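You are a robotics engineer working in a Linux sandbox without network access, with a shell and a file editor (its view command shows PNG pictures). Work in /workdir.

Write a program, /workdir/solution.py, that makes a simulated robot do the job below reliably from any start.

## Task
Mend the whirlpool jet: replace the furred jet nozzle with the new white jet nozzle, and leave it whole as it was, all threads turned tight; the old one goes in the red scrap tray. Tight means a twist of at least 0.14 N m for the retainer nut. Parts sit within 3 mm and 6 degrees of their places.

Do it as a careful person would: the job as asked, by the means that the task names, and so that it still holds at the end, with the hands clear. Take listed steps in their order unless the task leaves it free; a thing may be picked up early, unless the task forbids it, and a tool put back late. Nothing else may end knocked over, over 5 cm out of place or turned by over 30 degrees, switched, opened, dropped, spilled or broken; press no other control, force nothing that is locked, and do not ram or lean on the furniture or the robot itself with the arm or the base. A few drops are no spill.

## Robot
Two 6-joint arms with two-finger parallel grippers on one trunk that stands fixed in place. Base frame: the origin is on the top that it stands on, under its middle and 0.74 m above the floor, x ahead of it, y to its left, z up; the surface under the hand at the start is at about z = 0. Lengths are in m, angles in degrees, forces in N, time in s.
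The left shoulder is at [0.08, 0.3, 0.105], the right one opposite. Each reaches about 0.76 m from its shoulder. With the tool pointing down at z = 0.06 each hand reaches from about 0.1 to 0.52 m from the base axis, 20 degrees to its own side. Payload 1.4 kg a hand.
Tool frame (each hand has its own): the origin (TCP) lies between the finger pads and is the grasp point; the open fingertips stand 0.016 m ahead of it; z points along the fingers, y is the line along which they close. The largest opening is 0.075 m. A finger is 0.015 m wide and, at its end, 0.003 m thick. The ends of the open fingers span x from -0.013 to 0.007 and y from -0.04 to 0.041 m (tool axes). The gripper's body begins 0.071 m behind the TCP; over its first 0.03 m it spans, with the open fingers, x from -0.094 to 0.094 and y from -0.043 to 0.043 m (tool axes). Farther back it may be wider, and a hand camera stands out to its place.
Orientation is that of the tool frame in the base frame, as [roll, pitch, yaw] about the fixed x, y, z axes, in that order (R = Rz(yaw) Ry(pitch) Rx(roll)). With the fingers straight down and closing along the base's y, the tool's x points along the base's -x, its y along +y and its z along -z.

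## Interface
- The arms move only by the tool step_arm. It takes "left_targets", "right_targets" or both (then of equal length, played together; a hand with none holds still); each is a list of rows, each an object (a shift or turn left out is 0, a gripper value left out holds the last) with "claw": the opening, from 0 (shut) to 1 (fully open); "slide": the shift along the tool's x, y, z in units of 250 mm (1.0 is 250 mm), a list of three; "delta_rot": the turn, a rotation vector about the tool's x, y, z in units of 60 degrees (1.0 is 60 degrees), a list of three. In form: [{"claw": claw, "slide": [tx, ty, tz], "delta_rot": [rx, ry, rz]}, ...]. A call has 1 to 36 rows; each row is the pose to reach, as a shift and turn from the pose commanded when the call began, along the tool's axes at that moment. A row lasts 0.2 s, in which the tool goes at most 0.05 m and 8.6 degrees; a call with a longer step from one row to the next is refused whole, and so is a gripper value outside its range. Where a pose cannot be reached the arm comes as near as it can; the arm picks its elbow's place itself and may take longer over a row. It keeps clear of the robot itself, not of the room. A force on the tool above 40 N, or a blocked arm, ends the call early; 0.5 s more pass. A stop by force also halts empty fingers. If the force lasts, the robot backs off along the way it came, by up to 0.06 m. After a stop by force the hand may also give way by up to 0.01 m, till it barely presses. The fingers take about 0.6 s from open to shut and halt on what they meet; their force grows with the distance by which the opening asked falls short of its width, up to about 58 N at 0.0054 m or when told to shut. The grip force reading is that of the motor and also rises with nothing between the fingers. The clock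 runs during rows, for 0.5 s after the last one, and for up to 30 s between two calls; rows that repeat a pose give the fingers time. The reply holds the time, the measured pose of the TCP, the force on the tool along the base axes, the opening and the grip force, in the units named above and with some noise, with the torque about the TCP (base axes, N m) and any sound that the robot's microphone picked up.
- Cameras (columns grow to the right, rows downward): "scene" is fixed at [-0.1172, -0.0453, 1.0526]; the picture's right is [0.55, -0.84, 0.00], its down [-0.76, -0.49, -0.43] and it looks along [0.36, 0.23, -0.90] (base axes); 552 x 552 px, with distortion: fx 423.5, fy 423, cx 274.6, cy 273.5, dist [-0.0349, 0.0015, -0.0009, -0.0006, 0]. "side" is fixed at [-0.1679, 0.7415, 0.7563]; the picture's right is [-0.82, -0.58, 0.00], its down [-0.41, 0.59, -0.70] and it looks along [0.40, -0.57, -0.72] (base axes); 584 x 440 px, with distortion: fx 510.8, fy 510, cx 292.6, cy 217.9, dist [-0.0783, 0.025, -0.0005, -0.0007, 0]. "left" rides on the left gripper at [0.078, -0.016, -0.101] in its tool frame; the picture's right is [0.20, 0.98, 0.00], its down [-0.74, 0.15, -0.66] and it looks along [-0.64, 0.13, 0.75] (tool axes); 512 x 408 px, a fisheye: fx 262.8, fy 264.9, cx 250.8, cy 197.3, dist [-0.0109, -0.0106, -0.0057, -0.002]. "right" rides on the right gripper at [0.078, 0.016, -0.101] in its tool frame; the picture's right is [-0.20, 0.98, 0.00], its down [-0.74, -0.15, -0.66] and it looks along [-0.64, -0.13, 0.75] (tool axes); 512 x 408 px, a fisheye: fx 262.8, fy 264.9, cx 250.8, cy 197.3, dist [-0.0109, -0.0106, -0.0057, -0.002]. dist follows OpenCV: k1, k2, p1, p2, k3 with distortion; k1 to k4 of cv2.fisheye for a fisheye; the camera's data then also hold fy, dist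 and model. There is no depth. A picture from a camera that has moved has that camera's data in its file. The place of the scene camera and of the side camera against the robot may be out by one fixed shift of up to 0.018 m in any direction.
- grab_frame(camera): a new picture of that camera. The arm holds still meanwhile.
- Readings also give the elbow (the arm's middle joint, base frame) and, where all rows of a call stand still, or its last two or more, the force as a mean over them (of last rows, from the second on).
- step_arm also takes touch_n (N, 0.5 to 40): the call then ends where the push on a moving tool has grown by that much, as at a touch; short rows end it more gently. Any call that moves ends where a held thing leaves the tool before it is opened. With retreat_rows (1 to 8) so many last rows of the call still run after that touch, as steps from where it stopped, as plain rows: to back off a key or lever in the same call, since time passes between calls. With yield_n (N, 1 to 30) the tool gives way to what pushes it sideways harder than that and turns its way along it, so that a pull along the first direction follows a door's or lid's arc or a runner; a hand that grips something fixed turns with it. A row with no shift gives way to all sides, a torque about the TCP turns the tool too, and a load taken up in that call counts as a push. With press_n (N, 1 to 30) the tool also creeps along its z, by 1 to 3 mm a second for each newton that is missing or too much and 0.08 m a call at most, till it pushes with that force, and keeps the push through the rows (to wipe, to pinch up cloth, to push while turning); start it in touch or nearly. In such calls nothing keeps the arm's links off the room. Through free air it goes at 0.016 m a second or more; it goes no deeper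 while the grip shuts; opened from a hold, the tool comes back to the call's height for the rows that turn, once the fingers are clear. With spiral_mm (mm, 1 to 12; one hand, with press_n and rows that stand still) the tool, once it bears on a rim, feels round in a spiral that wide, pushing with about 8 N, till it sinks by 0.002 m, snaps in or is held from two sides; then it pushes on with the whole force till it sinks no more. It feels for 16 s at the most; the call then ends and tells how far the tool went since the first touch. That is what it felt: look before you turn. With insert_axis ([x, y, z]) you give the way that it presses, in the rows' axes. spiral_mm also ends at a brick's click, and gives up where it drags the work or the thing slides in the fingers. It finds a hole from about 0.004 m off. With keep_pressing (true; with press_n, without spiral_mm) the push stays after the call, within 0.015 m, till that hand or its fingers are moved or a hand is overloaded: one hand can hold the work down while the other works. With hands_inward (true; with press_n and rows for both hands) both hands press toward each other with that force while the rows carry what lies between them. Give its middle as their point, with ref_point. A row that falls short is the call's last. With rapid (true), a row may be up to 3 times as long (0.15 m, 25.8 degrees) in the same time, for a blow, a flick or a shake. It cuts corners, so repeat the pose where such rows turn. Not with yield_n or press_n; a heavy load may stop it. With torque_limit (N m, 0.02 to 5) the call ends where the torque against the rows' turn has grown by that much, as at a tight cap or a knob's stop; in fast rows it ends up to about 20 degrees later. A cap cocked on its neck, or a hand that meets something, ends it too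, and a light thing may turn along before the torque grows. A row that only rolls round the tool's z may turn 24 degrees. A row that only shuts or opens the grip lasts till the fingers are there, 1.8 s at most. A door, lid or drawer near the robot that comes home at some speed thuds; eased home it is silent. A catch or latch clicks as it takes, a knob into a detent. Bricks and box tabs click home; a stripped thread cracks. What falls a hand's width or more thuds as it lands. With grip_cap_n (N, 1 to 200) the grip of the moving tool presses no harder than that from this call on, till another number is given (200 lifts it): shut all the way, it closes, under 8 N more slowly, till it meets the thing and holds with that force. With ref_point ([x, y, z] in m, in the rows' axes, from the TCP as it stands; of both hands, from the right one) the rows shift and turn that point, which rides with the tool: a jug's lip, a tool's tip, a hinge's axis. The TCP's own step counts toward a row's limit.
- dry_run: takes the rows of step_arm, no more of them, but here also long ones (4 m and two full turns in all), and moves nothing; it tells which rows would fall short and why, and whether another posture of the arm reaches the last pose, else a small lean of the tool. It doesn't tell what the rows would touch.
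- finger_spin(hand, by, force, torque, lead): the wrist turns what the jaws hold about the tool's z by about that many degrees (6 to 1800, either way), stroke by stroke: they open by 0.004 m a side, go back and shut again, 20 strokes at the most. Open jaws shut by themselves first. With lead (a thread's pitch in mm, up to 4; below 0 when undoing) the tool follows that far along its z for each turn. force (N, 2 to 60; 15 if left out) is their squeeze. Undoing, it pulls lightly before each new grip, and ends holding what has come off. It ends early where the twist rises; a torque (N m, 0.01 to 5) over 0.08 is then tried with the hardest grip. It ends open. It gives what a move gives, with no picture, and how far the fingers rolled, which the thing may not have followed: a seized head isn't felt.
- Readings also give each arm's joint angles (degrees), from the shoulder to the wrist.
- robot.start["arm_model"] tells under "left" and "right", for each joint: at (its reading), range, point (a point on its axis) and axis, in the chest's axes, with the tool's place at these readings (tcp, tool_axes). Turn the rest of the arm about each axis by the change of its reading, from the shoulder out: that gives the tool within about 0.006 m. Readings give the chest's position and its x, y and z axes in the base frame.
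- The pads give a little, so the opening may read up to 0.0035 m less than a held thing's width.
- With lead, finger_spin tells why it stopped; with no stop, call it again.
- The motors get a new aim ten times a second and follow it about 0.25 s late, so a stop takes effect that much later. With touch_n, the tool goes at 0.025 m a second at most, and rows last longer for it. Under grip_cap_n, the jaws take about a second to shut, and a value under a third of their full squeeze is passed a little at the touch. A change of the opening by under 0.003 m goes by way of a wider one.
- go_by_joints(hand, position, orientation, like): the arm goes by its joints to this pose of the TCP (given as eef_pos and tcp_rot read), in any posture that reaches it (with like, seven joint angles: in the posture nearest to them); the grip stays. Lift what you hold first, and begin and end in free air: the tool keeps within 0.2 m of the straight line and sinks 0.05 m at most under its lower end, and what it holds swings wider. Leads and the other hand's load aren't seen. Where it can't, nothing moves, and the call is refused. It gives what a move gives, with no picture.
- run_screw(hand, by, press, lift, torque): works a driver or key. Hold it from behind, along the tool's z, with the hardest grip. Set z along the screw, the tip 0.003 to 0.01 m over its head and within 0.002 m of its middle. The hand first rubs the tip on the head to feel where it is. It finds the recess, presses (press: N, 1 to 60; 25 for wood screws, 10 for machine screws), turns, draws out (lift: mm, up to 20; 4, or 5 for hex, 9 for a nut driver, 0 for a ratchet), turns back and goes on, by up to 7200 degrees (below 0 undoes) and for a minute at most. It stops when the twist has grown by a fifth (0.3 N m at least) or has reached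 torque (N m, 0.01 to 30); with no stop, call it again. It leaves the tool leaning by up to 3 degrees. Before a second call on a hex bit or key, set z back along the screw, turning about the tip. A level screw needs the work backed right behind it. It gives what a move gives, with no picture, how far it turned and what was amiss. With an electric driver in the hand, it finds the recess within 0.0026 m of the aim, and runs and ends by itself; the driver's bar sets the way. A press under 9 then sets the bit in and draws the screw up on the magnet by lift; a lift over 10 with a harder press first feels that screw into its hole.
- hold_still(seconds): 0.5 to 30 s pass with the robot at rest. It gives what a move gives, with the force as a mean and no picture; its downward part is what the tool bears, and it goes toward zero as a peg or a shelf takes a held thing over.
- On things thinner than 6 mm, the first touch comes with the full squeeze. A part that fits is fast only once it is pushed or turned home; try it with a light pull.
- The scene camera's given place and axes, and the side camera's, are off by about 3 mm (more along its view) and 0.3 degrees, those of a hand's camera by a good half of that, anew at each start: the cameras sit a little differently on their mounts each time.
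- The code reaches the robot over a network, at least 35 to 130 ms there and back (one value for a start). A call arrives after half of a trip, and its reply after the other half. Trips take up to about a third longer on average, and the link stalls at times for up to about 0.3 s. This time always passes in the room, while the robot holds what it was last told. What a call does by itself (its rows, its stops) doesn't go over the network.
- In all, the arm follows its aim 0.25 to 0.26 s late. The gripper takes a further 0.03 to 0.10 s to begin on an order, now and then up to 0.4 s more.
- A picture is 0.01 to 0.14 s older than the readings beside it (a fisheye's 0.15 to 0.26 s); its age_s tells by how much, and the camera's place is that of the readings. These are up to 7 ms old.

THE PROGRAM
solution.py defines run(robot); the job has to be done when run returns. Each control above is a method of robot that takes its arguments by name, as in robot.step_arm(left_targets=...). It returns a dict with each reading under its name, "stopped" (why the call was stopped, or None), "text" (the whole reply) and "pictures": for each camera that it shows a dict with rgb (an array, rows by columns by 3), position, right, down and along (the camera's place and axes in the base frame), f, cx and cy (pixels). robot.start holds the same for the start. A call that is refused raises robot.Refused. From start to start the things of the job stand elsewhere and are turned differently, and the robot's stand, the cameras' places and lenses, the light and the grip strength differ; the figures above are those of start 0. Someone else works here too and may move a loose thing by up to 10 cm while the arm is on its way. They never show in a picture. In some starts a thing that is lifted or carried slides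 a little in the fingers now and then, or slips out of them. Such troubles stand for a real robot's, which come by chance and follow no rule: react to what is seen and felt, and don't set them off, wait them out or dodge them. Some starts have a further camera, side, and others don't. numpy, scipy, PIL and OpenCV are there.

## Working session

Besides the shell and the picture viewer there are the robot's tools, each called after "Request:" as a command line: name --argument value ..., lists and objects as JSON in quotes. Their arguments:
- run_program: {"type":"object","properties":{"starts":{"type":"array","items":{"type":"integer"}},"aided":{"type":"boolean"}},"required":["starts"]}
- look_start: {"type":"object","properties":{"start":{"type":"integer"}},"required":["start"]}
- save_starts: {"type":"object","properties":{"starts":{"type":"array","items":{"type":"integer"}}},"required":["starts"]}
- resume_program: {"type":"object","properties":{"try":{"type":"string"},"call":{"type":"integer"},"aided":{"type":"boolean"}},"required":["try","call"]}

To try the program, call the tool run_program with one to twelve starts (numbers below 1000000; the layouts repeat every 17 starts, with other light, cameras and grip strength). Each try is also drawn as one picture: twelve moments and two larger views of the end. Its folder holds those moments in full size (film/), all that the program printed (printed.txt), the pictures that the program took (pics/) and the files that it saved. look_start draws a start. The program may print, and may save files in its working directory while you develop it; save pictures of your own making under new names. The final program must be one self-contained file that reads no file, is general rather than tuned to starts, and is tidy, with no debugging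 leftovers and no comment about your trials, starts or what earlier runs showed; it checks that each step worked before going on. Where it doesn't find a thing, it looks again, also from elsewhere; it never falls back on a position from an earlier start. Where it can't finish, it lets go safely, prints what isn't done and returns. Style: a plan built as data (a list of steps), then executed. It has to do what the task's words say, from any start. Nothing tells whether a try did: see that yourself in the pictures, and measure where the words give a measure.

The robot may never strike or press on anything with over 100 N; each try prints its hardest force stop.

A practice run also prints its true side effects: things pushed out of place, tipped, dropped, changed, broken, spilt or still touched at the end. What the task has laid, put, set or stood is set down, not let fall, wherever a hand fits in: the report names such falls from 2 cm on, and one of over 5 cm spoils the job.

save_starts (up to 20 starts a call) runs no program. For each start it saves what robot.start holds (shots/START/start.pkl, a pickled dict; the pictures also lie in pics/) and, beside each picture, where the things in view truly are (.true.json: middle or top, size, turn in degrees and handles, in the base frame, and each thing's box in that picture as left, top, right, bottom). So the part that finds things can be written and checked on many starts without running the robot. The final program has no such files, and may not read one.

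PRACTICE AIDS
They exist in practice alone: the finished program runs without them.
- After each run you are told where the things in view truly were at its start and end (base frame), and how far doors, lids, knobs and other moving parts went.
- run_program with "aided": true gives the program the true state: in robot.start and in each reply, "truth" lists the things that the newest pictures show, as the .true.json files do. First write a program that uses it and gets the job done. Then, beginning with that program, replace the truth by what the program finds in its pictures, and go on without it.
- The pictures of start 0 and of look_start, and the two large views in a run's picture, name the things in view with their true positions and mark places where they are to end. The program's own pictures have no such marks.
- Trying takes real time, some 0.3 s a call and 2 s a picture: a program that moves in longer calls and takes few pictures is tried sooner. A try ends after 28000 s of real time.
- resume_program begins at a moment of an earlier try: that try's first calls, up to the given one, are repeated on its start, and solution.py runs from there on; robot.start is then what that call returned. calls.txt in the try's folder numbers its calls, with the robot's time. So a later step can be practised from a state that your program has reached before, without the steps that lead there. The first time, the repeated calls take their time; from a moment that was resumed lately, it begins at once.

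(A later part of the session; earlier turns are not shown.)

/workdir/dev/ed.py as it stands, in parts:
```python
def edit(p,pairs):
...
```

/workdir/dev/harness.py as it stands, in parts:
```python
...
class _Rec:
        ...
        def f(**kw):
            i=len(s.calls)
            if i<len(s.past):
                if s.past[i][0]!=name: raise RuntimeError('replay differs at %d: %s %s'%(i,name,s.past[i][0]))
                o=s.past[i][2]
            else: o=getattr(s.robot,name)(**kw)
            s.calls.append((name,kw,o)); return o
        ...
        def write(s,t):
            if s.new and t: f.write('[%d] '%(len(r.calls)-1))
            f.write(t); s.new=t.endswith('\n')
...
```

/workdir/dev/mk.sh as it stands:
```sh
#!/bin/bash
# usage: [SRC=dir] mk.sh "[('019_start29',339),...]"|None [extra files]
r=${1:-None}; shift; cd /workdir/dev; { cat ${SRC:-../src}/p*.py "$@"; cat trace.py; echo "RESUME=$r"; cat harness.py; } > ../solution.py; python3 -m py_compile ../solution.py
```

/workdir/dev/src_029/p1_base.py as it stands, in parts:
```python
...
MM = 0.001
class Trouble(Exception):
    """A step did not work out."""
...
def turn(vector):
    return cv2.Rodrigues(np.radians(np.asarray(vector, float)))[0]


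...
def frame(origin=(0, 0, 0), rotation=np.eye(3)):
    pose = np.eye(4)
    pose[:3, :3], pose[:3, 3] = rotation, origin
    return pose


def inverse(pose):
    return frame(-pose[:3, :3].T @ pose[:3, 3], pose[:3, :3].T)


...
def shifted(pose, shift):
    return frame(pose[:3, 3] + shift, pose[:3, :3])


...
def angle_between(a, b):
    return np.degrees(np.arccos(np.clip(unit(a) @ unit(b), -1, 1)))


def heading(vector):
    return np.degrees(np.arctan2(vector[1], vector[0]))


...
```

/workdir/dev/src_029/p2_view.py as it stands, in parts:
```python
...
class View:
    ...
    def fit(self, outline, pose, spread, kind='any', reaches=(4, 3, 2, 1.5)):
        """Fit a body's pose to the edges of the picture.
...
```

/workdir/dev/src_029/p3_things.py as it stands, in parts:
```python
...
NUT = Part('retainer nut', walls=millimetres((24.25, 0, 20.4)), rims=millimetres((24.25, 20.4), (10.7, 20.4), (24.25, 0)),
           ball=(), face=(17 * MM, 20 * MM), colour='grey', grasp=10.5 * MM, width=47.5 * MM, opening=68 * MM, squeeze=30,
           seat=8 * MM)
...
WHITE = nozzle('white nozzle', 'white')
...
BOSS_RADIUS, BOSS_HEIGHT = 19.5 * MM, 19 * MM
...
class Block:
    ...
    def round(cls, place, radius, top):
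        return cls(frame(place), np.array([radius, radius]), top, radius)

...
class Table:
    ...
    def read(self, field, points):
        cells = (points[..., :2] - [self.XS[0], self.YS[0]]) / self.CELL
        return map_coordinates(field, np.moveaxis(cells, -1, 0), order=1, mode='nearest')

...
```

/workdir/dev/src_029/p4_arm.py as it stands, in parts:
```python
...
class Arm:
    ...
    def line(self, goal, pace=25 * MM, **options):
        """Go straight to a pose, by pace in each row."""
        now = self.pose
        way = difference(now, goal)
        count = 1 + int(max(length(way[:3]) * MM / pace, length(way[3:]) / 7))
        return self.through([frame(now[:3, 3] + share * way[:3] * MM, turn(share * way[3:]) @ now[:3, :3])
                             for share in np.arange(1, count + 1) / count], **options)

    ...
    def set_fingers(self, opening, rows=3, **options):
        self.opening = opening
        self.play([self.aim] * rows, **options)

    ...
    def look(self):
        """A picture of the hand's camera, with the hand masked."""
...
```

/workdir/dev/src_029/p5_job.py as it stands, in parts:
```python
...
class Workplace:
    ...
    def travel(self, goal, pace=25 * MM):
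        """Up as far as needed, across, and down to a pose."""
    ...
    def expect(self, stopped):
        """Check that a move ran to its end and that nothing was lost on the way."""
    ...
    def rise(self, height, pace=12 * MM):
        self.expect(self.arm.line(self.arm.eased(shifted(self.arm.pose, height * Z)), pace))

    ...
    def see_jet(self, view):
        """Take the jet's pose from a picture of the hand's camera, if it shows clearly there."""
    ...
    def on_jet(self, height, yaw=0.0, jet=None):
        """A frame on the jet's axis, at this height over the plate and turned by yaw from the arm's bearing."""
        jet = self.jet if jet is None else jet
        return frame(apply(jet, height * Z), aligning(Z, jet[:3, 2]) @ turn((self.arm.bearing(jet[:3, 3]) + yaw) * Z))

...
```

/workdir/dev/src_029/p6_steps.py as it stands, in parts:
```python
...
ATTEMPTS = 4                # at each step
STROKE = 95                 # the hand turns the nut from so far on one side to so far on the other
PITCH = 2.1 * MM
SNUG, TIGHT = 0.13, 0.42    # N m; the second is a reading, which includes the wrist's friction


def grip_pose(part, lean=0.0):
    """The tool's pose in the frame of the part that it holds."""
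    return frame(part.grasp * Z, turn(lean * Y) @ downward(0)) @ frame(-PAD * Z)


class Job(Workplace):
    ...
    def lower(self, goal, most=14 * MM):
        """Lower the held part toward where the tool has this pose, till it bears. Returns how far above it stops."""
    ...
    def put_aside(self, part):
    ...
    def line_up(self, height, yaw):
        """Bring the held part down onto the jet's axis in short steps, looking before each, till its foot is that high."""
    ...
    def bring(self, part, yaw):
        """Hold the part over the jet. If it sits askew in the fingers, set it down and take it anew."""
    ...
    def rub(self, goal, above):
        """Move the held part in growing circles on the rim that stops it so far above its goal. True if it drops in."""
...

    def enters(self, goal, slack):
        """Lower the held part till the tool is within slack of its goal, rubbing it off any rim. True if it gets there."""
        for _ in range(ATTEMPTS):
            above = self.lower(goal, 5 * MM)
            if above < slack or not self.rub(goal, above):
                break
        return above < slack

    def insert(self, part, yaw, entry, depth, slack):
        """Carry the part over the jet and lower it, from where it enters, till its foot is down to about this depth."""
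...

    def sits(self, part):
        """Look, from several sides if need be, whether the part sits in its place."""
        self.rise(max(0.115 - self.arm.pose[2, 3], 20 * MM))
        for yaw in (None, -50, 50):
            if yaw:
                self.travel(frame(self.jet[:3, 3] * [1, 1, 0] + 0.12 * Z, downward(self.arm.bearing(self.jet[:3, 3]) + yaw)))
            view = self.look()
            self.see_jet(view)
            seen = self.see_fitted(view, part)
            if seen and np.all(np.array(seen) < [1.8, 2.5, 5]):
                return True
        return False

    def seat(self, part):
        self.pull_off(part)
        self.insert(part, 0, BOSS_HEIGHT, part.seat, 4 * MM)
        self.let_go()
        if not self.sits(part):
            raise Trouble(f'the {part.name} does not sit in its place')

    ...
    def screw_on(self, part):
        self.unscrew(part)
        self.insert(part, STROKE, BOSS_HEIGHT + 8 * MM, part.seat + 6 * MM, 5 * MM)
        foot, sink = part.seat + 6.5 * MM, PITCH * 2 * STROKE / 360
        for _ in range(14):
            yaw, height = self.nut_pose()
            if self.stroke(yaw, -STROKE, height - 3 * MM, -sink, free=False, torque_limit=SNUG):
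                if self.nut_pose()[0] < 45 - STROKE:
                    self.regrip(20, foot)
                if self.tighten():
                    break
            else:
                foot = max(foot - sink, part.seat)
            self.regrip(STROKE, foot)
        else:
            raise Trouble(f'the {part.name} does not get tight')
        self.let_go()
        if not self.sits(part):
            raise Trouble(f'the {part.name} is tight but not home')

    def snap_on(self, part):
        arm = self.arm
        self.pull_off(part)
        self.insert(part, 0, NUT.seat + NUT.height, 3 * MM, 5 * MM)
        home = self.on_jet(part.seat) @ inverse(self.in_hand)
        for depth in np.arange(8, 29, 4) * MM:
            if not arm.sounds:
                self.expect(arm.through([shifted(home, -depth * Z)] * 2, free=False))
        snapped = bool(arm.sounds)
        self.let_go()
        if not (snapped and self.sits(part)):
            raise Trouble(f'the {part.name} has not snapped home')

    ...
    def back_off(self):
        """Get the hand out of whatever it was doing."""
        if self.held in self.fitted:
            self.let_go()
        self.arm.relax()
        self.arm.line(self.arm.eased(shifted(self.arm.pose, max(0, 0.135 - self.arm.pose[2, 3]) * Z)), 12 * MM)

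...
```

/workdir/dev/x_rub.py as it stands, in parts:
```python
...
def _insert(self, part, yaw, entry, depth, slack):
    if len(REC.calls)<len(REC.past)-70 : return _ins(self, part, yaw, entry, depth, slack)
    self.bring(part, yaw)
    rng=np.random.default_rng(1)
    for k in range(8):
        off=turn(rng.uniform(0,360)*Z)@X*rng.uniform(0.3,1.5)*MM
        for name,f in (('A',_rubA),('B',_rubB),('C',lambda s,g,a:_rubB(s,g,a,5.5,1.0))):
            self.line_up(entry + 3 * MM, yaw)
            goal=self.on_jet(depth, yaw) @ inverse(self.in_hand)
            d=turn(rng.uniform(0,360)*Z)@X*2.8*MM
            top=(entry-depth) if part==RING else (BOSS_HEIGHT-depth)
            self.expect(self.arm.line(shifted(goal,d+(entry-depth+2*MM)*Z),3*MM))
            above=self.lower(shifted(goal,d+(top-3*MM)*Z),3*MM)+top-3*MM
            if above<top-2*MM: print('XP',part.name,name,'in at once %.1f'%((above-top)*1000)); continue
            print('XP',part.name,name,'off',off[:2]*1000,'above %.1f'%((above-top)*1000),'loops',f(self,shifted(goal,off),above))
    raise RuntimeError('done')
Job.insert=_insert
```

```bash
cd /workdir && python3 - <<'EOF'
exec(open('dev/ed.py').read())
edit('src/p6_steps.py',[
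(("    def enters(self, goal, slack):","    def sits(self, part):"),
'''    def insert(self, part, yaw, entry, rim, depth):
        """Lower the part onto the jet. Its foot is lined up at the height entry, may catch at rim and ends at depth."""
        self.bring(part, yaw)
        for _ in range(ATTEMPTS):
            self.line_up(entry + 3 * MM, yaw)
            self.arm.sounds.clear()
            goal = self.on_jet(depth, yaw) @ inverse(self.in_hand)
            above = self.lower(goal, 5 * MM)
            if SLACK < above < rim - depth + 5 * MM and self.rub(goal, above):
                above = self.lower(goal, 5 * MM)
            if above <= SLACK:
                self.fitted.append(part)
                return
        self.back_off()
        self.put_aside(part)
        raise Trouble(f'the {part.name} does not go into its place')

'''),
("self.insert(part, 0, BOSS_HEIGHT, part.seat, 4 * MM)","self.insert(part, 0, BOSS_HEIGHT, BOSS_HEIGHT, part.seat)"),
("self.insert(part, STROKE, BOSS_HEIGHT + 8 * MM, part.seat + 6 * MM, 5 * MM)","self.insert(part, STROKE, BOSS_HEIGHT + 8 * MM, BOSS_HEIGHT, part.seat + 6 * MM)"),
("self.insert(part, 0, NUT.seat + NUT.height, 3 * MM, 5 * MM)","self.insert(part, 0, NUT.seat + NUT.height, NUT.seat + NUT.height, 3 * MM)"),
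("PITCH = 2.1 * MM\n","PITCH = 2.1 * MM\nSLACK = 3.7 * MM            # a part that stops no higher than this over its goal has gone in\n"),
])
EOF
python3 - <<'EOF'
s=open('/workdir/dev/x_rub.py').read()
s=s.replace("""f(self,shifted(goal,off),above))
""","""f(self,shifted(goal,off),above))
            if len(REC.calls)>=len(REC.past): return _after(self)
""").replace("len(REC.past)-70","320")
s+='''
def _tw():
    return [(np.round(np.array(t['centre'])*1000),t['tilt']) for t in REC.calls[-1][2]['truth'] if t['name']=='white jet nozzle']
def _lean(self,view,part):
    fits=[]
    for tilt in (20,40,60):
        for b in range(0,360,20):
            pivot=self.on_jet(part.seat+part.ball[1],b)@frame(np.zeros(3),turn(tilt*Y))@frame(-part.ball[1]*Z)
            pose,share=view.fit(part.outline,pivot,np.array([1,1,1,4,4,1.]))
            fits.append((round(share,2),tilt,b,round(angle_between(pose[:3,2],Z)),round(heading(pose[:3,2]))))
    print('XP lean',sorted(fits)[::-1][:5])
def _pinch(self,part,yaw):
    arm=self.arm
    arm.opening=66*MM
    self.travel(self.on_jet(part.seat+part.height-part.grasp+14*MM,yaw)@grip_pose(part))
    view=self.look(); self.see_jet(view); _lean(self,view,part)
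    self.expect(arm.line(self.on_jet(part.seat-9*MM,yaw)@grip_pose(part),6*MM))
    for opening,low in ((56,-7),(48,-4),(40,-1),(30,0)):
        arm.opening=opening*MM
        self.expect(arm.line(self.on_jet(part.seat+low*MM,yaw)@grip_pose(part),6*MM,free=False,grip_cap_n=10))
        print('XP  ',opening,_tw())
    arm.set_fingers(0.0,5,grip_cap_n=10); print('XP shut',arm.width,_tw())
    arm.set_fingers(50*MM); self.rise(25*MM); print('XP pinch',yaw,_tw())
def _after(self):
    self.back_off(); self.put_aside(NUT)
    self.travel(self.on_jet(0.07)@grip_pose(WHITE))
    print('XP sits',self.sits(WHITE),_tw())
    for yaw in (45,-45,90,0):
        _pinch(self,WHITE,yaw)
    print('XP sits',self.sits(WHITE),_tw())
    raise RuntimeError('done')
'''
open('/workdir/dev/x_tilt.py','w').write(s)
EOF
SRC=src_029 dev/mk.sh "[('031_start57',595)]" x_tilt.py; grep -n "def fit" -A32 src/p2_view.py; grep -n "def fit_part" -A16 src/p3_things.py
```

```text
185:    def fit(self, outline, pose, spread, kind='any', reaches=(4, 3, 2, 1.5)):
186-        """Fit a body's pose to the edges of the picture.
187-
188-        outline(eye) gives the body's visible edges in its own frame; spread tells how far the pose may be off
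189-        along (mm) and about (degrees) the body's axes. Returns the pose and the share of its edges that were met.
190-        """
191-        def moved(change):
192-            return pose @ frame(change[:3] * MM, turn(change[3:]))
193-
194-        def misses(change):
195-            off = np.sum((self.project(apply(moved(change), points)) - found) * normals, 1)
196-            return np.r_[off * np.sqrt(weights / (1 + (off / (0.25 * reach)) ** 2)), 0.7 * change / spread]
197-
198-        change = np.zeros(6)
199-        for reach in reaches:
200-            now = moved(change)
201-            points, tangents = outline(apply(inverse(now), self.eye))
202-            seen = self.sees(apply(now, points))
203-            if seen.sum() < max(8, 0.3 * len(seen)):
204-                return pose, 0.0
205-            points, tangents = points[seen], tangents[seen]
206-            found, normals, weights = self.nearest_edges(apply(now, points), tangents @ now[:3, :3].T, reach, kind)
207-            change = least_squares(misses, change, method='lm', xtol=1e-4, ftol=1e-4).x
208-        off = np.sum((self.project(apply(moved(change), points)) - found) * normals, 1)
209-        return moved(change), float(np.mean(weights * (abs(off) < 0.7)))
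222:def fit_part(view, part, guess, reach, spread):
223-    """The part's pose within reach (along its own axes) of a guess, and the share of its edges that were met."""
224-    shifts = grid(*[span(extent, MM) for extent in reach]) @ guess[:3, :3].T
225-    points, tangents = part.outline(apply(inverse(guess), view.eye))
226-    scores = view.edge_scores(apply(guess, points), tangents @ guess[:3, :3].T, shifts)
227-    scores -= 0.02 * length(shifts) / length(np.array(reach))
228-    return view.fit(part.outline, shifted(guess, shifts[scores.argmax()]), np.array([*spread, 0.01]))
229-
230-
231-def part_scores(view, part, rotation, places, slack=1):
232-    """For each place of its foot, from 0 to 1: does the part stand there, turned like this?"""
233-    colour = view.mean(getattr(view, part.colour), places[:, None] + circle(*part.face, 10)[0] @ rotation.T, 0.5)
234-    scores = np.zeros(len(places))
235-    colour = ramp(colour, 0.2, 0.7)
236-    likely = np.flatnonzero(colour > 0.3)
237-    tiles = np.floor(places[likely, :2] / (0.2 * view.eye[2])) @ [1, 1000]
238-    for tile in np.unique(tiles):
```

Request:
resume_program --try "031_start57" --call 595 --aided true

```text
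start 57: the program ran to its end; ended at 717 s after 0 calls; force stops 0; side effects: jet nut is still touched; picture: runs/034_start57/film.png
truly, at the start (base frame, m): white jet nozzle middle [0.287, 0.216, 0.018], turned 140.0 degrees; retainer nut middle [0.28, 0.337, 0.074], turned -90.0 degrees; chrome trim ring middle [0.28, 0.337, 0.073], turned -90.0 degrees; furred jet nozzle middle [0.28, 0.337, 0.083], turned -90.0 degrees; jet scrap top [0.212, 0.489, 0.004], turned -95.0 degrees; drain cover middle [0.41, -0.283, 0.004], turned -90.0 degrees; jet leaflet middle [0.524, 0.312, 0.133], turned -93.0 degrees; drain leaflet middle [0.594, -0.193, 0.133], turned -90.0 degrees; spacer block middle [0.195, -0.153, 0.007], turned 0.0 degrees; blue mosaic tile middle [0.358, 0.047, 0.006], turned -86.0 degrees; blue mosaic tile middle [0.438, 0.047, 0.006], turned -92.0 degrees; white mosaic tile middle [0.358, -0.038, 0.006], turned -87.0 degrees; green mosaic tile middle [0.438, -0.038, 0.006], turned -88.0 degrees; red scrap tray middle [0.212, 0.489, 0.013], turned -95.0 degrees; white mosaic tile middle [0.278, 0.047, 0.006], turned -93.0 degrees; green mosaic tile middle [0.278, -0.038, 0.006], turned -95.0 degrees
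truly, at the end (base frame, m): white jet nozzle middle [0.282, 0.335, 0.084], turned 176.0 degrees; retainer nut middle [0.284, 0.332, 0.091], turned -48.0 degrees; chrome trim ring middle [0.205, 0.185, 0.017], turned -140.0 degrees; furred jet nozzle middle [0.19, 0.49, 0.022], turned -154.0 degrees; jet scrap top [0.212, 0.49, 0.004], turned -95.0 degrees; drain cover middle [0.41, -0.283, 0.004], turned -90.0 degrees; red scrap tray middle [0.212, 0.49, 0.013], turned -95.0 degrees; drain leaflet middle [0.594, -0.193, 0.133], turned -90.0 degrees; jet leaflet middle [0.524, 0.312, 0.133], turned -93.0 degrees; spacer block middle [0.195, -0.153, 0.007], turned 0.0 degrees; white mosaic tile middle [0.358, -0.038, 0.006], turned -87.0 degrees; green mosaic tile middle [0.438, -0.038, 0.006], turned -88.0 degrees; white mosaic tile middle [0.278, 0.047, 0.006], turned -93.0 degrees; green mosaic tile middle [0.278, -0.038, 0.006], turned -95.0 degrees; hair basket middle [0.2, 0.047, 0.023], turned -90.0 degrees; blue mosaic tile middle [0.358, 0.047, 0.006], turned -86.0 degrees
Traceback (most recent call last):
  File "solution.py", line 867, in look
    picture = self.robot.grab_frame(camera=self.hand)['pictures'][self.hand]
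              ~~~~~~~~~~~~~~~~~~~~~^^^^^^^^^^^^^^^^^^
  File "solution.py", line 1841, in f
    if s.past[i][0]!=name: raise RuntimeError('replay differs at %d: %s %s'%(i,name,s.past[i][0]))
                           ^^^^^^^^^^^^^^^^^^^^^^^^^^^^^^^^^^^^^^^^^^^^^^^^^^^^^^^^^^^^^^^^^^^^^^^
RuntimeError: replay differs at 364: grab_frame dry_run
```

```bash
cd /workdir; grep -h XP runs/034_*/log.txt | tail -n +10 | sed 's/  */ /g; s/\[ /[/g; s/np.float64//g; s/array//g'
```

```text
(no output)
```

```bash
cd /workdir && sed -i 's/len(REC.calls)<320/len(REC.calls)<263/' dev/x_tilt.py && SRC=src_029 dev/mk.sh "[('031_start57',595)]" x_tilt.py
```

```text
(no output)
```

Request:
resume_program --try "031_start57" --call 595 --aided true

```text
start 57: the program ran to its end; ended at 960 s after 169 calls; force stops 0; side effects: none; picture: runs/035_start57/film.png
truly, at the start (base frame, m): white jet nozzle middle [0.287, 0.216, 0.018], turned 140.0 degrees; retainer nut middle [0.28, 0.337, 0.074], turned -90.0 degrees; chrome trim ring middle [0.28, 0.337, 0.073], turned -90.0 degrees; furred jet nozzle middle [0.28, 0.337, 0.083], turned -90.0 degrees; jet scrap top [0.212, 0.489, 0.004], turned -95.0 degrees; drain cover middle [0.41, -0.283, 0.004], turned -90.0 degrees; jet leaflet middle [0.524, 0.312, 0.133], turned -93.0 degrees; drain leaflet middle [0.594, -0.193, 0.133], turned -90.0 degrees; spacer block middle [0.195, -0.153, 0.007], turned 0.0 degrees; blue mosaic tile middle [0.358, 0.047, 0.006], turned -86.0 degrees; blue mosaic tile middle [0.438, 0.047, 0.006], turned -92.0 degrees; white mosaic tile middle [0.358, -0.038, 0.006], turned -87.0 degrees; green mosaic tile middle [0.438, -0.038, 0.006], turned -88.0 degrees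; red scrap tray middle [0.212, 0.489, 0.013], turned -95.0 degrees; white mosaic tile middle [0.278, 0.047, 0.006], turned -93.0 degrees; green mosaic tile middle [0.278, -0.038, 0.006], turned -95.0 degrees
truly, at the end (base frame, m): white jet nozzle middle [0.281, 0.337, 0.083], turned 154.0 degrees; retainer nut middle [0.303, 0.135, 0.011], turned -128.0 degrees; chrome trim ring middle [0.205, 0.185, 0.017], turned -140.0 degrees; furred jet nozzle middle [0.19, 0.49, 0.022], turned -154.0 degrees; jet scrap top [0.212, 0.49, 0.004], turned -95.0 degrees; drain cover middle [0.41, -0.283, 0.004], turned -90.0 degrees; drain leaflet middle [0.594, -0.193, 0.133], turned -90.0 degrees; red scrap tray middle [0.212, 0.49, 0.013], turned -95.0 degrees; jet leaflet middle [0.524, 0.312, 0.133], turned -93.0 degrees; spacer block middle [0.195, -0.153, 0.007], turned 0.0 degrees; white mosaic tile middle [0.358, -0.038, 0.006], turned -87.0 degrees; green mosaic tile middle [0.438, -0.038, 0.006], turned -88.0 degrees; green mosaic tile middle [0.278, -0.038, 0.006], turned -95.0 degrees; white mosaic tile middle [0.278, 0.047, 0.006], turned -93.0 degrees; hair basket middle [0.2, 0.047, 0.023], turned -90.0 degrees; blue mosaic tile middle [0.358, 0.047, 0.006], turned -86.0 degrees
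Traceback (most recent call last):
  File "solution.py", line 1750, in _insert
    if len(REC.calls)>=len(REC.past): return _after(self)
                                             ~~~~~~^^^^^^
  File "solution.py", line 1783, in _after
    raise RuntimeError('done')
RuntimeError: done
```

```bash
cd /workdir; grep -h XP runs/035_*/log.txt | tail -n +10 | sed 's/  */ /g; s/\[ /[/g; s/np.float64//g; s/array//g'
```

```text
[639] XP retainer nut A off [-1.4 -0.1] above 5.9 loops 0
[680] XP sits False [(([283., 332., 83.]), 39)]
[686] XP lean [(0.43, 40, 280, 41, -71), (0.38, 40, 220, 42, -129), (0.38, 40, 200, 38, -147), (0.37, 40, 240, 42, -111), (0.36, 40, 300, 41, -53)]
[690] XP 56 [(([283., 332., 83.]), 39)]
[692] XP 48 [(([283., 332., 83.]), 39)]
[694] XP 40 [(([283., 332., 83.]), 38)]
[696] XP 30 [(([281., 332., 84.]), 36)]
[697] XP shut 0.0128 [(([277., 331., 84.]), 34)]
[700] XP pinch 45 [(([277., 331., 84.]), 34)]
[706] XP lean [(0.45, 40, 240, 38, -108), (0.39, 60, 180, 58, -171), (0.39, 60, 160, 62, 171), (0.39, 60, 140, 61, 152), (0.38, 20, 180, 18, -164)]
[710] XP 56 [(([277., 331., 84.]), 34)]
[712] XP 48 [(([277., 331., 84.]), 34)]
[714] XP 40 [(([278., 333., 84.]), 32)]
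[716] XP 30 [(([279., 334., 84.]), 23)]
[717] XP shut 0.014 [(([280., 336., 83.]), 0)]
[720] XP pinch -45 [(([280., 336., 83.]), 0)]
[727] XP lean [(0.39, 60, 260, 62, -89), (0.39, 20, 120, 19, 129), (0.38, 60, 100, 59, 114), (0.38, 20, 300, 19, -53), (0.38, 20, 280, 23, -68)]
[731] XP 56 [(([280., 336., 83.]), 0)]
[733] XP 48 [(([280., 336., 83.]), 0)]
[735] XP 40 [(([280., 336., 83.]), 0)]
[737] XP 30 [(([280., 336., 83.]), 0)]
[738] XP shut 0.0141 [(([281., 337., 83.]), 0)]
[741] XP pinch 90 [(([281., 337., 83.]), 0)]
[747] XP lean [(0.38, 60, 20, 60, 27), (0.37, 20, 240, 18, -106), (0.35, 60, 0, 61, 9), (0.35, 20, 220, 19, -129), (0.34, 60, 160, 61, 169)]
[751] XP 56 [(([281., 337., 83.]), 0)]
[753] XP 48 [(([281., 337., 83.]), 0)]
[755] XP 40 [(([281., 337., 83.]), 0)]
[757] XP 30 [(([281., 337., 83.]), 0)]
[758] XP shut 0.0139 [(([281., 337., 84.]), 0)]
[761] XP pinch 0 [(([281., 337., 83.]), 0)]
[764] XP sits True [(([281., 337., 83.]), 0)]
```

```bash
cd /workdir && ls src dev && wc -l src/*.py && cat src/p6_steps.py
```

```text
dev:
ba0.pkl
ba0.py
base0.py
cam.py
chain.py
core1.py
det.py
e1.py
e10.py
e11.py
e12.py
e13.py
e2.py
e3.py
e4.py
e5.py
e6.py
e7.py
e8.py
e9.py
ed.py
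ev.py
harness.py
ins.py
ins2.py
jd.py
kin.py
lg.sh
lib.py
ls_pics.py
mem.py
mk.sh
mont.py
moves.pkl
moves.py
multi.py
pf.py
plot.py
replay.py
rp.py
show.py
slide.py
src_018
src_019
src_027
src_028
src_029
src_before_018
t1.py
t2.py
t3.py
t4.py
tr.sh
trace.py
tru.py
x_rub.py
x_tap.py
x_tilt.py

src:
p1_base.py
p2_view.py
p3_things.py
p4_arm.py
p5_job.py
p6_steps.py
  135 src/p1_base.py
  209 src/p2_view.py
  244 src/p3_things.py
  302 src/p4_arm.py
  285 src/p5_job.py
  539 src/p6_steps.py
 1714 total


# ---------------------------------------------------------------- the steps

ATTEMPTS = 4                # at each step
STROKE = 95                 # the hand turns the nut from so far on one side to so far on the other
PITCH = 2.1 * MM
SLACK = 3.7 * MM            # a part that stops no higher than this over its goal has gone in
SNUG, TIGHT = 0.13, 0.42    # N m; the second is a reading, which includes the wrist's friction


def grip_pose(part, lean=0.0):
    """The tool's pose in the frame of the part that it holds."""
    return frame(part.grasp * Z, turn(lean * Y) @ downward(0)) @ frame(-PAD * Z)


class Job(Workplace):
    """The steps of the job. Each checks its own result and raises Trouble if it may have to be done again."""

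    # ---- survey

    def take(self, arm):
        self.arm = arm
        self.map_table()

    def glimpse(self, arm, swing):
        """A picture of the scene camera, taken while this arm is swung toward the middle."""
        self.take(arm)
        bearing = -swing * np.sign(arm.base[1])
        self.travel(frame(arm.base + turn(bearing * Z) @ (ELBOW_ROOM * X) + SURVEY_HEIGHT * Z, downward(bearing)))
        view = self.look_from_above()
        self.travel(arm.chain.tool)
        return view

    def jet_is_at(self, guess):
        """Look closely with the nearer hand."""
        self.take(min(self.arms, key=lambda arm: length(arm.base - guess[:3, 3])))
        view = self.look_at(guess[:3, 3], [SURVEY_HEIGHT])
        masked = view.copy()
        masked.hide(apply(guess, RING.hull), 0)
        pose, share = find_plate(masked, guess[:3, 3])
        if share > 0.55 and fit_part(view, RING, pose, (3 * MM,) * 3, (2, 2, 2, 1, 1))[1] > 0.4:
            self.jet = pose
            self.map_table()
        else:
            self.travel(self.arm.chain.tool)
        return self.jet is not None

    def find_jet(self):
        self.overview, doubtful = [self.look_from_above(self.robot.start['pictures'])], []
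        for view in chain(self.overview[:], (self.glimpse(arm, swing) for swing in (40, 65) for arm in self.arms)):
            self.overview = [view]
            guess, score = find_rectangle(view, view.pale, PLATE_HALF, PLATE_TOP, BENCH)
            if score < 0.75:
                doubtful.append((score, guess))
            elif self.jet_is_at(guess):
                return
        if not any(self.jet_is_at(guess) for _, guess in sorted(doubtful, key=lambda fit: -fit[0])):
            raise Trouble('the jet was not found')

    def survey(self):
        """Look at the jet from several sides: that tells the arm's own errors and shows the table round about."""
        arm, shots, pictures = self.arm, [], self.overview[-1:]
        middle = self.jet[:3, 3] * [1, 1, 0]
        outward = unit(middle - arm.base)
        for yaw, shift, height in [(85, 0, 0.15), (0, 0.02, 0.16), (-85, 0, 0.15), (-40, 0, 0.13), (40, 0, 0.13)]:
            self.travel(frame(middle + shift * outward + height * Z, downward(arm.bearing(middle) + yaw)))
            view = arm.look()
            if self.see_jet(view):
                shots.append((view, arm.joints, inverse(view.pose) @ self.jet))
            if abs(yaw) > 60:
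                pictures.append(self.look_from_above())
        if len(shots) < 4:
            raise Trouble('the jet does not show clearly')
        self.calibrate(shots)
        for view, joints, _ in shots:
            view.pose = arm.actual.pose(joints) @ arm.mount
        places = patch(self.jet[:3, 3], 40 * MM, 2 * MM)
        pose, score = best_of(find_rectangle(view, view.pale, PLATE_HALF, PLATE_TOP, places) for view in pictures)
        if score > 0.5:
            self.scene_shift += self.jet[:3, 3] - pose[:3, 3]
            for view in pictures:
                view.pose = shifted(view.pose, self.jet[:3, 3] - pose[:3, 3])
        self.overview = [shot[0] for shot in shots] + pictures
        self.see_tray(self.overview)
        self.map_table()
        self.map_wall()

    def calibrate(self, shots):
        """Find the camera's mount and the joints' offsets with which all pictures show the jet level and at one place."""
        arm = self.arm
        shifts = [shift for shift in (arm.find_fingers(view) for view, *_ in shots) if shift is not None]
        if shifts:
            arm.mount = shifted(arm.mount, -np.median(shifts, axis=0))

        def unpacked(guess):
            return arm.chain.corrected(guess[:6], guess[6] * MM), frame([*guess[7:9] * MM, PLATE_TOP], turn(guess[9] * Z))

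        def misses(guess):
            actual, jet = unpacked(guess)
            off = np.array([difference(jet, actual.pose(joints) @ arm.mount @ seen) for _, joints, seen in shots])
            off[:, 5] = wrapped(off[:, 5], 180)
            return np.r_[(off / [1, 1, 0.6, 0.4, 0.4, 0.4]).ravel(), guess[:7] / [0.3, 0.7, 1.5, 3, 3, 3, 3]]

        start = np.r_[np.zeros(7), self.jet[:2, 3] / MM, heading(self.jet[:3, 0])]
        arm.actual, self.jet = unpacked(least_squares(misses, start, loss='soft_l1').x)
        self.level_jet = self.jet

    def find_tray(self):
        if self.tray is None and not any(self.see_tray(views) for views in self.look_about(self.jet[:3, 3])):
            raise Trouble('the tray was not found')

    def find_spare(self, part):
        self.locate(part, [self.overview])
        self.map_table()

    # ---- gripping and letting go

    def close_on(self, part, pose):
        """Shut the fingers on the part, which has this pose; they bring it to their middle."""
        self.arm.set_fingers(0.0, 5, grip_cap_n=part.squeeze)
        if abs(self.arm.width - part.width) > 3.5 * MM:
            self.arm.set_fingers(part.opening)
            raise Trouble(f'the fingers did not close on the {part.name}')
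        met = inverse(self.arm.pose) @ pose
        self.held = part
        self.in_hand = self.as_gripped = shifted(met, -met[1, 3] * Y)

    def grasp(self, part, pose, grip):
        """Lower the open fingers round the part and shut them."""
        self.expect(self.arm.line(pose @ grip, 6 * MM))
        if difference(pose @ grip, self.arm.pose)[2] > 6:
            raise Trouble(f'the fingers do not get round the {part.name}')
        self.arm.settle(pose @ grip, MM)
        self.close_on(part, pose)

    def let_go(self):
        part, self.held = self.held, None
        self.arm.relax()
        self.arm.set_fingers(part.opening)

    def lower(self, goal, most=14 * MM):
        """Lower the held part toward where the tool has this pose, till it bears. Returns how far above it stops."""
        arm = self.arm
        aim = arm.pose[2, 3] - goal[2, 3]
        while True:
            aim = max(aim - 5 * MM, -most)
            self.expect(arm.line(shifted(goal, aim * Z), 2.5 * MM, free=False))
            above = arm.pose[2, 3] - goal[2, 3]
            if above - aim > 2.8 * MM or aim <= -most:
                return above

    # ---- taking the jet apart

    def grip_fitted(self, part, yaw=0.0):
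        arm = self.arm
        arm.opening = part.opening
        clear = part.seat + part.height - part.grasp + 14 * MM
        self.travel(self.on_jet(clear, yaw) @ grip_pose(part))
        view = self.look()
        self.see_jet(view)
        seen = self.see_fitted(view, part)
        rise = np.clip(seen[0] * MM, 0, 10 * MM) if seen and part == NUT else 0
        self.grasp(part, self.on_jet(part.seat + rise, yaw), grip_pose(part))

    def lift_off(self, part):
        """Draw the held part up off the jet."""
        below = [other for other in self.fitted if other != part]
        top = max([BOSS_HEIGHT] + [other.seat + other.height for other in below])
        goal = self.on_jet(top + 12 * MM, heading((self.arm.pose @ self.in_hand)[:3, 0]) - self.arm.bearing(self.jet[:3, 3]))
        self.expect(self.arm.line(goal @ inverse(self.in_hand), 4 * MM))
        self.fitted = below

    def pull_off(self, part):
        if part in self.fitted:
            self.grip_fitted(part)
            self.lift_off(part)

    def stroke(self, start, end, foot, climb, step=6.5, **options):
        """Turn the tool about the jet's axis, from yaw to yaw, as if it held the nut with its foot that high."""
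        shares = np.linspace(0, 1, 2 + int(abs(end - start) / step))[1:]
        return self.arm.through([self.on_jet(foot + share * climb, start + share * (end - start), self.level_jet)
                                 @ grip_pose(NUT) for share in shares], **options)

    def nut_pose(self):
        """Yaw and height over the plate of a nut in the hand's usual grip."""
        pose = self.arm.pose @ inverse(grip_pose(NUT))
        return wrapped(heading(pose[:3, 0]) - self.arm.bearing(self.level_jet[:3, 3])), pose[2, 3] - PLATE_TOP

    def regrip(self, yaw, foot):
        arm = self.arm
        self.let_go()
        self.expect(self.stroke(self.nut_pose()[0], yaw, foot, 0, 7.5))
        pose = self.on_jet(foot, yaw, self.level_jet)
        arm.settle(pose @ grip_pose(NUT), 1.5 * MM, 2)
        self.close_on(NUT, pose)

    def unscrew(self, part):
        if part not in self.fitted:
            return
        self.grip_fitted(part, -STROKE)
        foot, climb = self.nut_pose()[1], PITCH * 2 * STROKE / 360
        for _ in range(14):
            self.expect(self.stroke(self.nut_pose()[0], STROKE, self.nut_pose()[1], climb, free=False))
            before = self.arm.pose
            self.expect(self.arm.line(shifted(before, 7 * MM * Z), 4 * MM, free=False))
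            if self.arm.pose[2, 3] - before[2, 3] > 4.5 * MM:
                self.lift_off(part)
                return
            foot = min(foot + climb, part.seat + 8 * MM)
            self.regrip(-STROKE, foot)
        raise Trouble('the nut does not come off')

    # ---- loose parts

    def hover(self, part, options, merits, without=()):
        """Hold the part over the best of these poses. Returns that pose and a picture."""
        tools = [pose @ inverse(self.in_hand) for pose in options]
        pose = options[self.choose(tools, merits, self.arm.surface(part.opening), without, 0.08)]
        self.travel(shifted(pose, 32 * MM * Z) @ inverse(self.in_hand))
        return pose, self.look()

    def set_down(self, part, pose):
        """Stand the held part in the pose below it. Returns a picture of it there."""
        arm = self.arm
        self.expect(arm.line(shifted(pose, 6 * MM * Z) @ inverse(self.in_hand), 8 * MM))
        if self.lower(pose @ inverse(self.in_hand)) > 6 * MM:
            raise Trouble(f'something is in the way of the {part.name}')
        self.places[part] = frame((arm.pose @ self.in_hand)[:3, 3] * [1, 1, 0] + pose[2, 3] * Z)
        self.let_go()
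        self.rise(part.height + 15 * MM)
        view = self.look()
        if self.see_loose(view, part, 15 * MM):
            return view
        self.locate(part)
        return self.look()

    def spots(self):
        """Bare places on the table, and how good each is for parking a part."""
        spots = patch(self.jet[:3, 3] * [1, 1, 0], 0.28, 12 * MM)
        reach = length(spots - self.arm.base)
        room = np.minimum(self.table.read(self.table.to_doubtful, spots) + 15 * MM,
                          np.min([block.distance(spots) for block in self.blocks()], axis=0))
        merits = (np.minimum(room, 75 * MM) - 0.06 * length(spots - self.jet[:3, 3])
                  - np.maximum(0, 0.17 - reach) - 0.3 * np.maximum(0, reach - 0.32)
                  - 0.5 * np.maximum(0, 0.19 - length(spots))
                  - 0.4 * np.maximum(0, 0.1 - self.table.read(self.table.to_beyond, spots)))
        best = [index for index in np.argsort(-merits) if room[index] > 45 * MM][:40]
        return spots[best], merits[best]

    def put_aside(self, part):
        self.fetch(part)
        spots, merits = self.spots()
        if not len(spots):
            raise Trouble('there is no room on the table')
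        yaws = np.arange(-60, 61, 30)
        options = [frame(spot, turn((self.arm.bearing(spot) + yaw) * Z)) for spot in spots for yaw in yaws]
        upright = self.room([pose @ grip_pose(part) for pose in options], self.arm.surface(part.opening))
        merits = (merits[:, None] - 5e-5 * abs(yaws)).ravel() + 2 * np.minimum(upright - 8 * MM, 0)
        self.set_down(part, self.hover(part, options, merits)[0])

    def scrap(self, part):
        self.fetch(part)
        ways = grid(YAWS, [0, -20, 20])
        for _ in range(4):
            self.find_tray()
            if not self.see_tray([self.look_at(self.tray[:3, 3], (0.12, 0.15)), self.look_from_above()]):
                self.tray = None
                continue
            places = apply(self.tray, ways[:, 1:] * MM * Y) * [1, 1, 0] + TRAY_FLOOR * Z
            options = [frame(place, turn((self.arm.bearing(place) + yaw) * Z)) for place, yaw in zip(places, ways[:, 0])]
            pose, view = self.hover(part, options, -abs(ways) @ [5e-5, 1e-4], ['tray'])
            if in_tray(view, pose[:3, 3]):
                break
        else:
            raise Trouble('the tray does not show clearly')
        if not in_tray(self.set_down(part, pose), self.places[part][:3, 3]):
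            raise Trouble(f'the {part.name} is not in the tray')

    def plan_grip(self, part):
        """The part's pose, turned about its axis to suit the hand, and the tool's pose in its frame."""
        arm, place = self.arm, self.places[part][:3, 3]
        ways = grid(YAWS, [0, -12, 12, -24, 24])
        poses = [frame(place, turn((arm.bearing(place) + yaw) * Z)) for yaw, _ in ways]
        tools = [pose @ grip_pose(part, lean) for pose, (_, lean) in zip(poses, ways)]
        sight = [self.in_sight(apply(tool, arm.mount[:3, 3]) + 20 * MM * Z, part, poses[0]) for tool in tools]
        failures = [sum(abs(difference(tool, failed)).max() < 15 for failed in self.failed_grips) for tool in tools]
        merits = (0.006 * np.array(sight) - 0.015 * np.array(failures)
                  - ROOMY * (ways[:, 1] != 0) - abs(ways) @ [3e-5, 2e-4])
        best = self.choose(tools, merits, arm.surface(part.opening), [part], 0.06)
        return poses[best], grip_pose(part, ways[best, 1])

    def confirm(self, part):
        """Look closely whether the part stands at or near its supposed place."""
        for _ in range(2):
            near = None
            with suppress(Trouble):
                near = np.matmul(*self.plan_grip(part))
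            view = self.look_at(self.places[part][:3, 3], (0.085, 0.11, 0.14), part, near)
            if self.see_loose(view, part, 20 * MM):
                return True
            if not self.see_loose(view, part, 0.13):
                break
        return False

    def locate(self, part, pictures=()):
        """Make sure of a loose part's place; if it is not where it was, look about for it."""
        with suppress(Trouble):
            if part in self.places and self.confirm(part):
                return
        refuted = []
        last = self.places.pop(part, self.jet)[:3, 3]
        for views in chain(pictures, self.look_about(last)):
            for place in self.likely_places(part, views)[:3]:
                if all(length(place - other) > 20 * MM for other in refuted):
                    self.places[part] = frame(place)
                    with suppress(Trouble):
                        if self.confirm(part):
                            return
                    refuted.append(place)
                    del self.places[part]
        raise Trouble(f'the {part.name} was not found')

    def approach(self, part):
        """Take the open fingers to just over the part, after it if it is moved. Returns its pose and the grip."""
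        arm = self.arm
        for _ in range(4):
            self.locate(part)
            pose, grip = self.plan_grip(part)
            over = (part.height - part.grasp + 16 * MM) * Z
            arm.opening = part.opening
            self.travel(shifted(pose @ grip, over), 15 * MM)
            view = self.look()
            if self.see_loose(view, part, 10 * MM) or self.in_sight(view.eye, part, pose) < 0.7:
                if length(self.places[part][:2, 3] - pose[:2, 3]) < 6 * MM:
                    pose = frame(self.places[part][:3, 3], pose[:3, :3])
                    arm.settle(shifted(pose @ grip, over), 2 * MM, 2)
                    return pose, grip
        raise Trouble(f'the {part.name} does not stay in its place')

    def fetch(self, part):
        """Have the part in the hand."""
        if self.held != part:
            pose, grip = self.approach(part)
            self.failed_grips.append(pose @ grip)
            self.grasp(part, pose, grip)
            self.failed_grips.pop()
            del self.places[part]
            self.rise(30 * MM, 8 * MM)
            self.look()

    # ---- putting the jet together

    def line_up(self, height, yaw):
        """Bring the held part down onto the jet's axis in short steps, looking before each, till its foot is that high."""
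        for _ in range(3):
            for above in (9 * MM, 4 * MM, 0):
                self.expect(self.arm.line(self.on_jet(height + above, yaw) @ inverse(self.in_hand), 3 * MM))
                self.see_jet(self.look())
            miss = difference(self.arm.pose @ self.in_hand, self.on_jet(height, yaw))
            if not self.grip_is_true():
                raise Trouble(f'the {self.held.name} has shifted in the fingers')
            if length(miss[:2]) < 1.2 and length(miss[3:5]) < 1.5:
                break

    def grip_is_true(self):
        miss = difference(inverse(grip_pose(self.held)), self.in_hand)
        return length(miss[3:5]) < 7 and abs(miss[0]) < 7 and abs(miss[2]) < 7

    def bring(self, part, yaw):
        """Hold the part over the jet. If it sits askew in the fingers, set it down and take it anew."""
        top = max([BOSS_HEIGHT] + [other.seat + other.height for other in self.fitted])
        for _ in range(ATTEMPTS):
            self.fetch(part)
            if self.grip_is_true():
                self.travel(self.on_jet(top + 14 * MM, yaw) @ inverse(self.in_hand))
                self.see_jet(self.look())
                if self.grip_is_true():
                    return
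            self.put_aside(part)
        raise Trouble(f'the {part.name} does not stay straight in the fingers')

    def rub(self, goal, above):
        """Move the held part in growing circles on the rim that stops it so far above its goal. True if it drops in."""
        for radius in np.arange(1.5, 5) * MM:
            path = [shifted(goal, point) for point in circle(radius, above - 3.5 * MM, 12)[0]]
            self.expect(self.arm.through(path, free=False))
            if self.arm.pose[2, 3] - goal[2, 3] < above - 2 * MM:
                return True
        return False

    def insert(self, part, yaw, entry, rim, depth):
        """Lower the part onto the jet. Its foot is lined up at the height entry, may catch at rim and ends at depth."""
        self.bring(part, yaw)
        for _ in range(ATTEMPTS):
            self.line_up(entry + 3 * MM, yaw)
            self.arm.sounds.clear()
            goal = self.on_jet(depth, yaw) @ inverse(self.in_hand)
            above = self.lower(goal, 5 * MM)
            if SLACK < above < rim - depth + 5 * MM and self.rub(goal, above):
                above = self.lower(goal, 5 * MM)
            if above <= SLACK:
                self.fitted.append(part)
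                return
        self.back_off()
        self.put_aside(part)
        raise Trouble(f'the {part.name} does not go into its place')

    def sits(self, part):
        """Look, from several sides if need be, whether the part sits in its place."""
        self.rise(max(0.115 - self.arm.pose[2, 3], 20 * MM))
        for yaw in (None, -50, 50):
            if yaw:
                self.travel(frame(self.jet[:3, 3] * [1, 1, 0] + 0.12 * Z, downward(self.arm.bearing(self.jet[:3, 3]) + yaw)))
            view = self.look()
            self.see_jet(view)
            seen = self.see_fitted(view, part)
            if seen and np.all(np.array(seen) < [1.8, 2.5, 5]):
                return True
        return False

    def seat(self, part):
        self.pull_off(part)
        self.insert(part, 0, BOSS_HEIGHT, BOSS_HEIGHT, part.seat)
        self.let_go()
        if not self.sits(part):
            raise Trouble(f'the {part.name} does not sit in its place')

    def tighten(self):
        """Turn the nut on slowly. True once it stands against the full twist."""
        yaw, height = self.nut_pose()
        if not self.stroke(yaw, yaw - 30, height, 0, 1.2, free=False, torque_limit=2 * SNUG):
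            return False
        yaw, height = self.nut_pose()
        for step in np.arange(1, 14) * 1.5:
            self.expect(self.stroke(yaw - step, yaw - step, height, 0, free=False))
            if self.arm.twist > TIGHT:
                return True
        return False

    def screw_on(self, part):
        self.unscrew(part)
        self.insert(part, STROKE, BOSS_HEIGHT + 8 * MM, BOSS_HEIGHT, part.seat + 6 * MM)
        foot, sink = part.seat + 6.5 * MM, PITCH * 2 * STROKE / 360
        for _ in range(14):
            yaw, height = self.nut_pose()
            if self.stroke(yaw, -STROKE, height - 3 * MM, -sink, free=False, torque_limit=SNUG):
                if self.nut_pose()[0] < 45 - STROKE:
                    self.regrip(20, foot)
                if self.tighten():
                    break
            else:
                foot = max(foot - sink, part.seat)
            self.regrip(STROKE, foot)
        else:
            raise Trouble(f'the {part.name} does not get tight')
        self.let_go()
        if not self.sits(part):
            raise Trouble(f'the {part.name} is tight but not home')

    def snap_on(self, part):
        arm = self.arm
        self.pull_off(part)
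        self.insert(part, 0, NUT.seat + NUT.height, NUT.seat + NUT.height, 3 * MM)
        home = self.on_jet(part.seat) @ inverse(self.in_hand)
        for depth in np.arange(8, 29, 4) * MM:
            if not arm.sounds:
                self.expect(arm.through([shifted(home, -depth * Z)] * 2, free=False))
        snapped = bool(arm.sounds)
        self.let_go()
        if not (snapped and self.sits(part)):
            raise Trouble(f'the {part.name} has not snapped home')

    # ---- after trouble, and at the end

    def back_off(self):
        """Get the hand out of whatever it was doing."""
        if self.held in self.fitted:
            self.let_go()
        self.arm.relax()
        self.arm.line(self.arm.eased(shifted(self.arm.pose, max(0, 0.135 - self.arm.pose[2, 3]) * Z)), 12 * MM)

    def give_up(self):
        """Free the hand: set what it holds down on a bare spot, or else on whatever is below it."""
        for _ in range(ATTEMPTS):
            if self.held is not None:
                with suppress(Trouble, self.robot.Refused):
                    self.put_aside(self.held)
                self.back_off()
        if self.held is not None:
            with suppress(Trouble, self.robot.Refused):
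                self.lower(shifted(self.arm.pose, -(self.arm.pose @ self.in_hand)[2, 3] * Z))
            self.let_go()
        with suppress(Trouble, self.robot.Refused):
            self.stand_clear()

    def stand_clear(self):
        self.arm.opening = FULL_OPENING
        self.rise(max(0, SURVEY_HEIGHT - self.arm.pose[2, 3]))


# ---------------------------------------------------------------- the plan

PLAN = [
    ('find the jet', Job.find_jet),
    ('survey the bench', Job.survey),
    ('find the scrap tray', Job.find_tray),
    ('find the white nozzle', Job.find_spare, WHITE),
    ('pull the trim ring off', Job.pull_off, RING),
    ('put the trim ring aside', Job.put_aside, RING),
    ('unscrew the retainer nut', Job.unscrew, NUT),
    ('put the retainer nut aside', Job.put_aside, NUT),
    ('take the furred nozzle out', Job.pull_off, FURRED),
    ('put the furred nozzle in the scrap tray', Job.scrap, FURRED),
    ('seat the white nozzle', Job.seat, WHITE),
    ('screw the retainer nut on tight', Job.screw_on, NUT),
    ('snap the trim ring on', Job.snap_on, RING),
    ('stand clear', Job.stand_clear),
]


def attempt(job, title, step, *parts):
    for _ in range(ATTEMPTS):
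        try:
            step(job, *parts)
            return True
        except (Trouble, job.robot.Refused) as trouble:
            print(f'{title}: {trouble}')
            job.back_off()
    return False


def run(robot):
    job = Job(robot)
    for index, entry in enumerate(PLAN):
        if not attempt(job, *entry):
            job.give_up()
            print('not done: ' + '; '.join(title for title, *_ in PLAN[index:]))
            return
```

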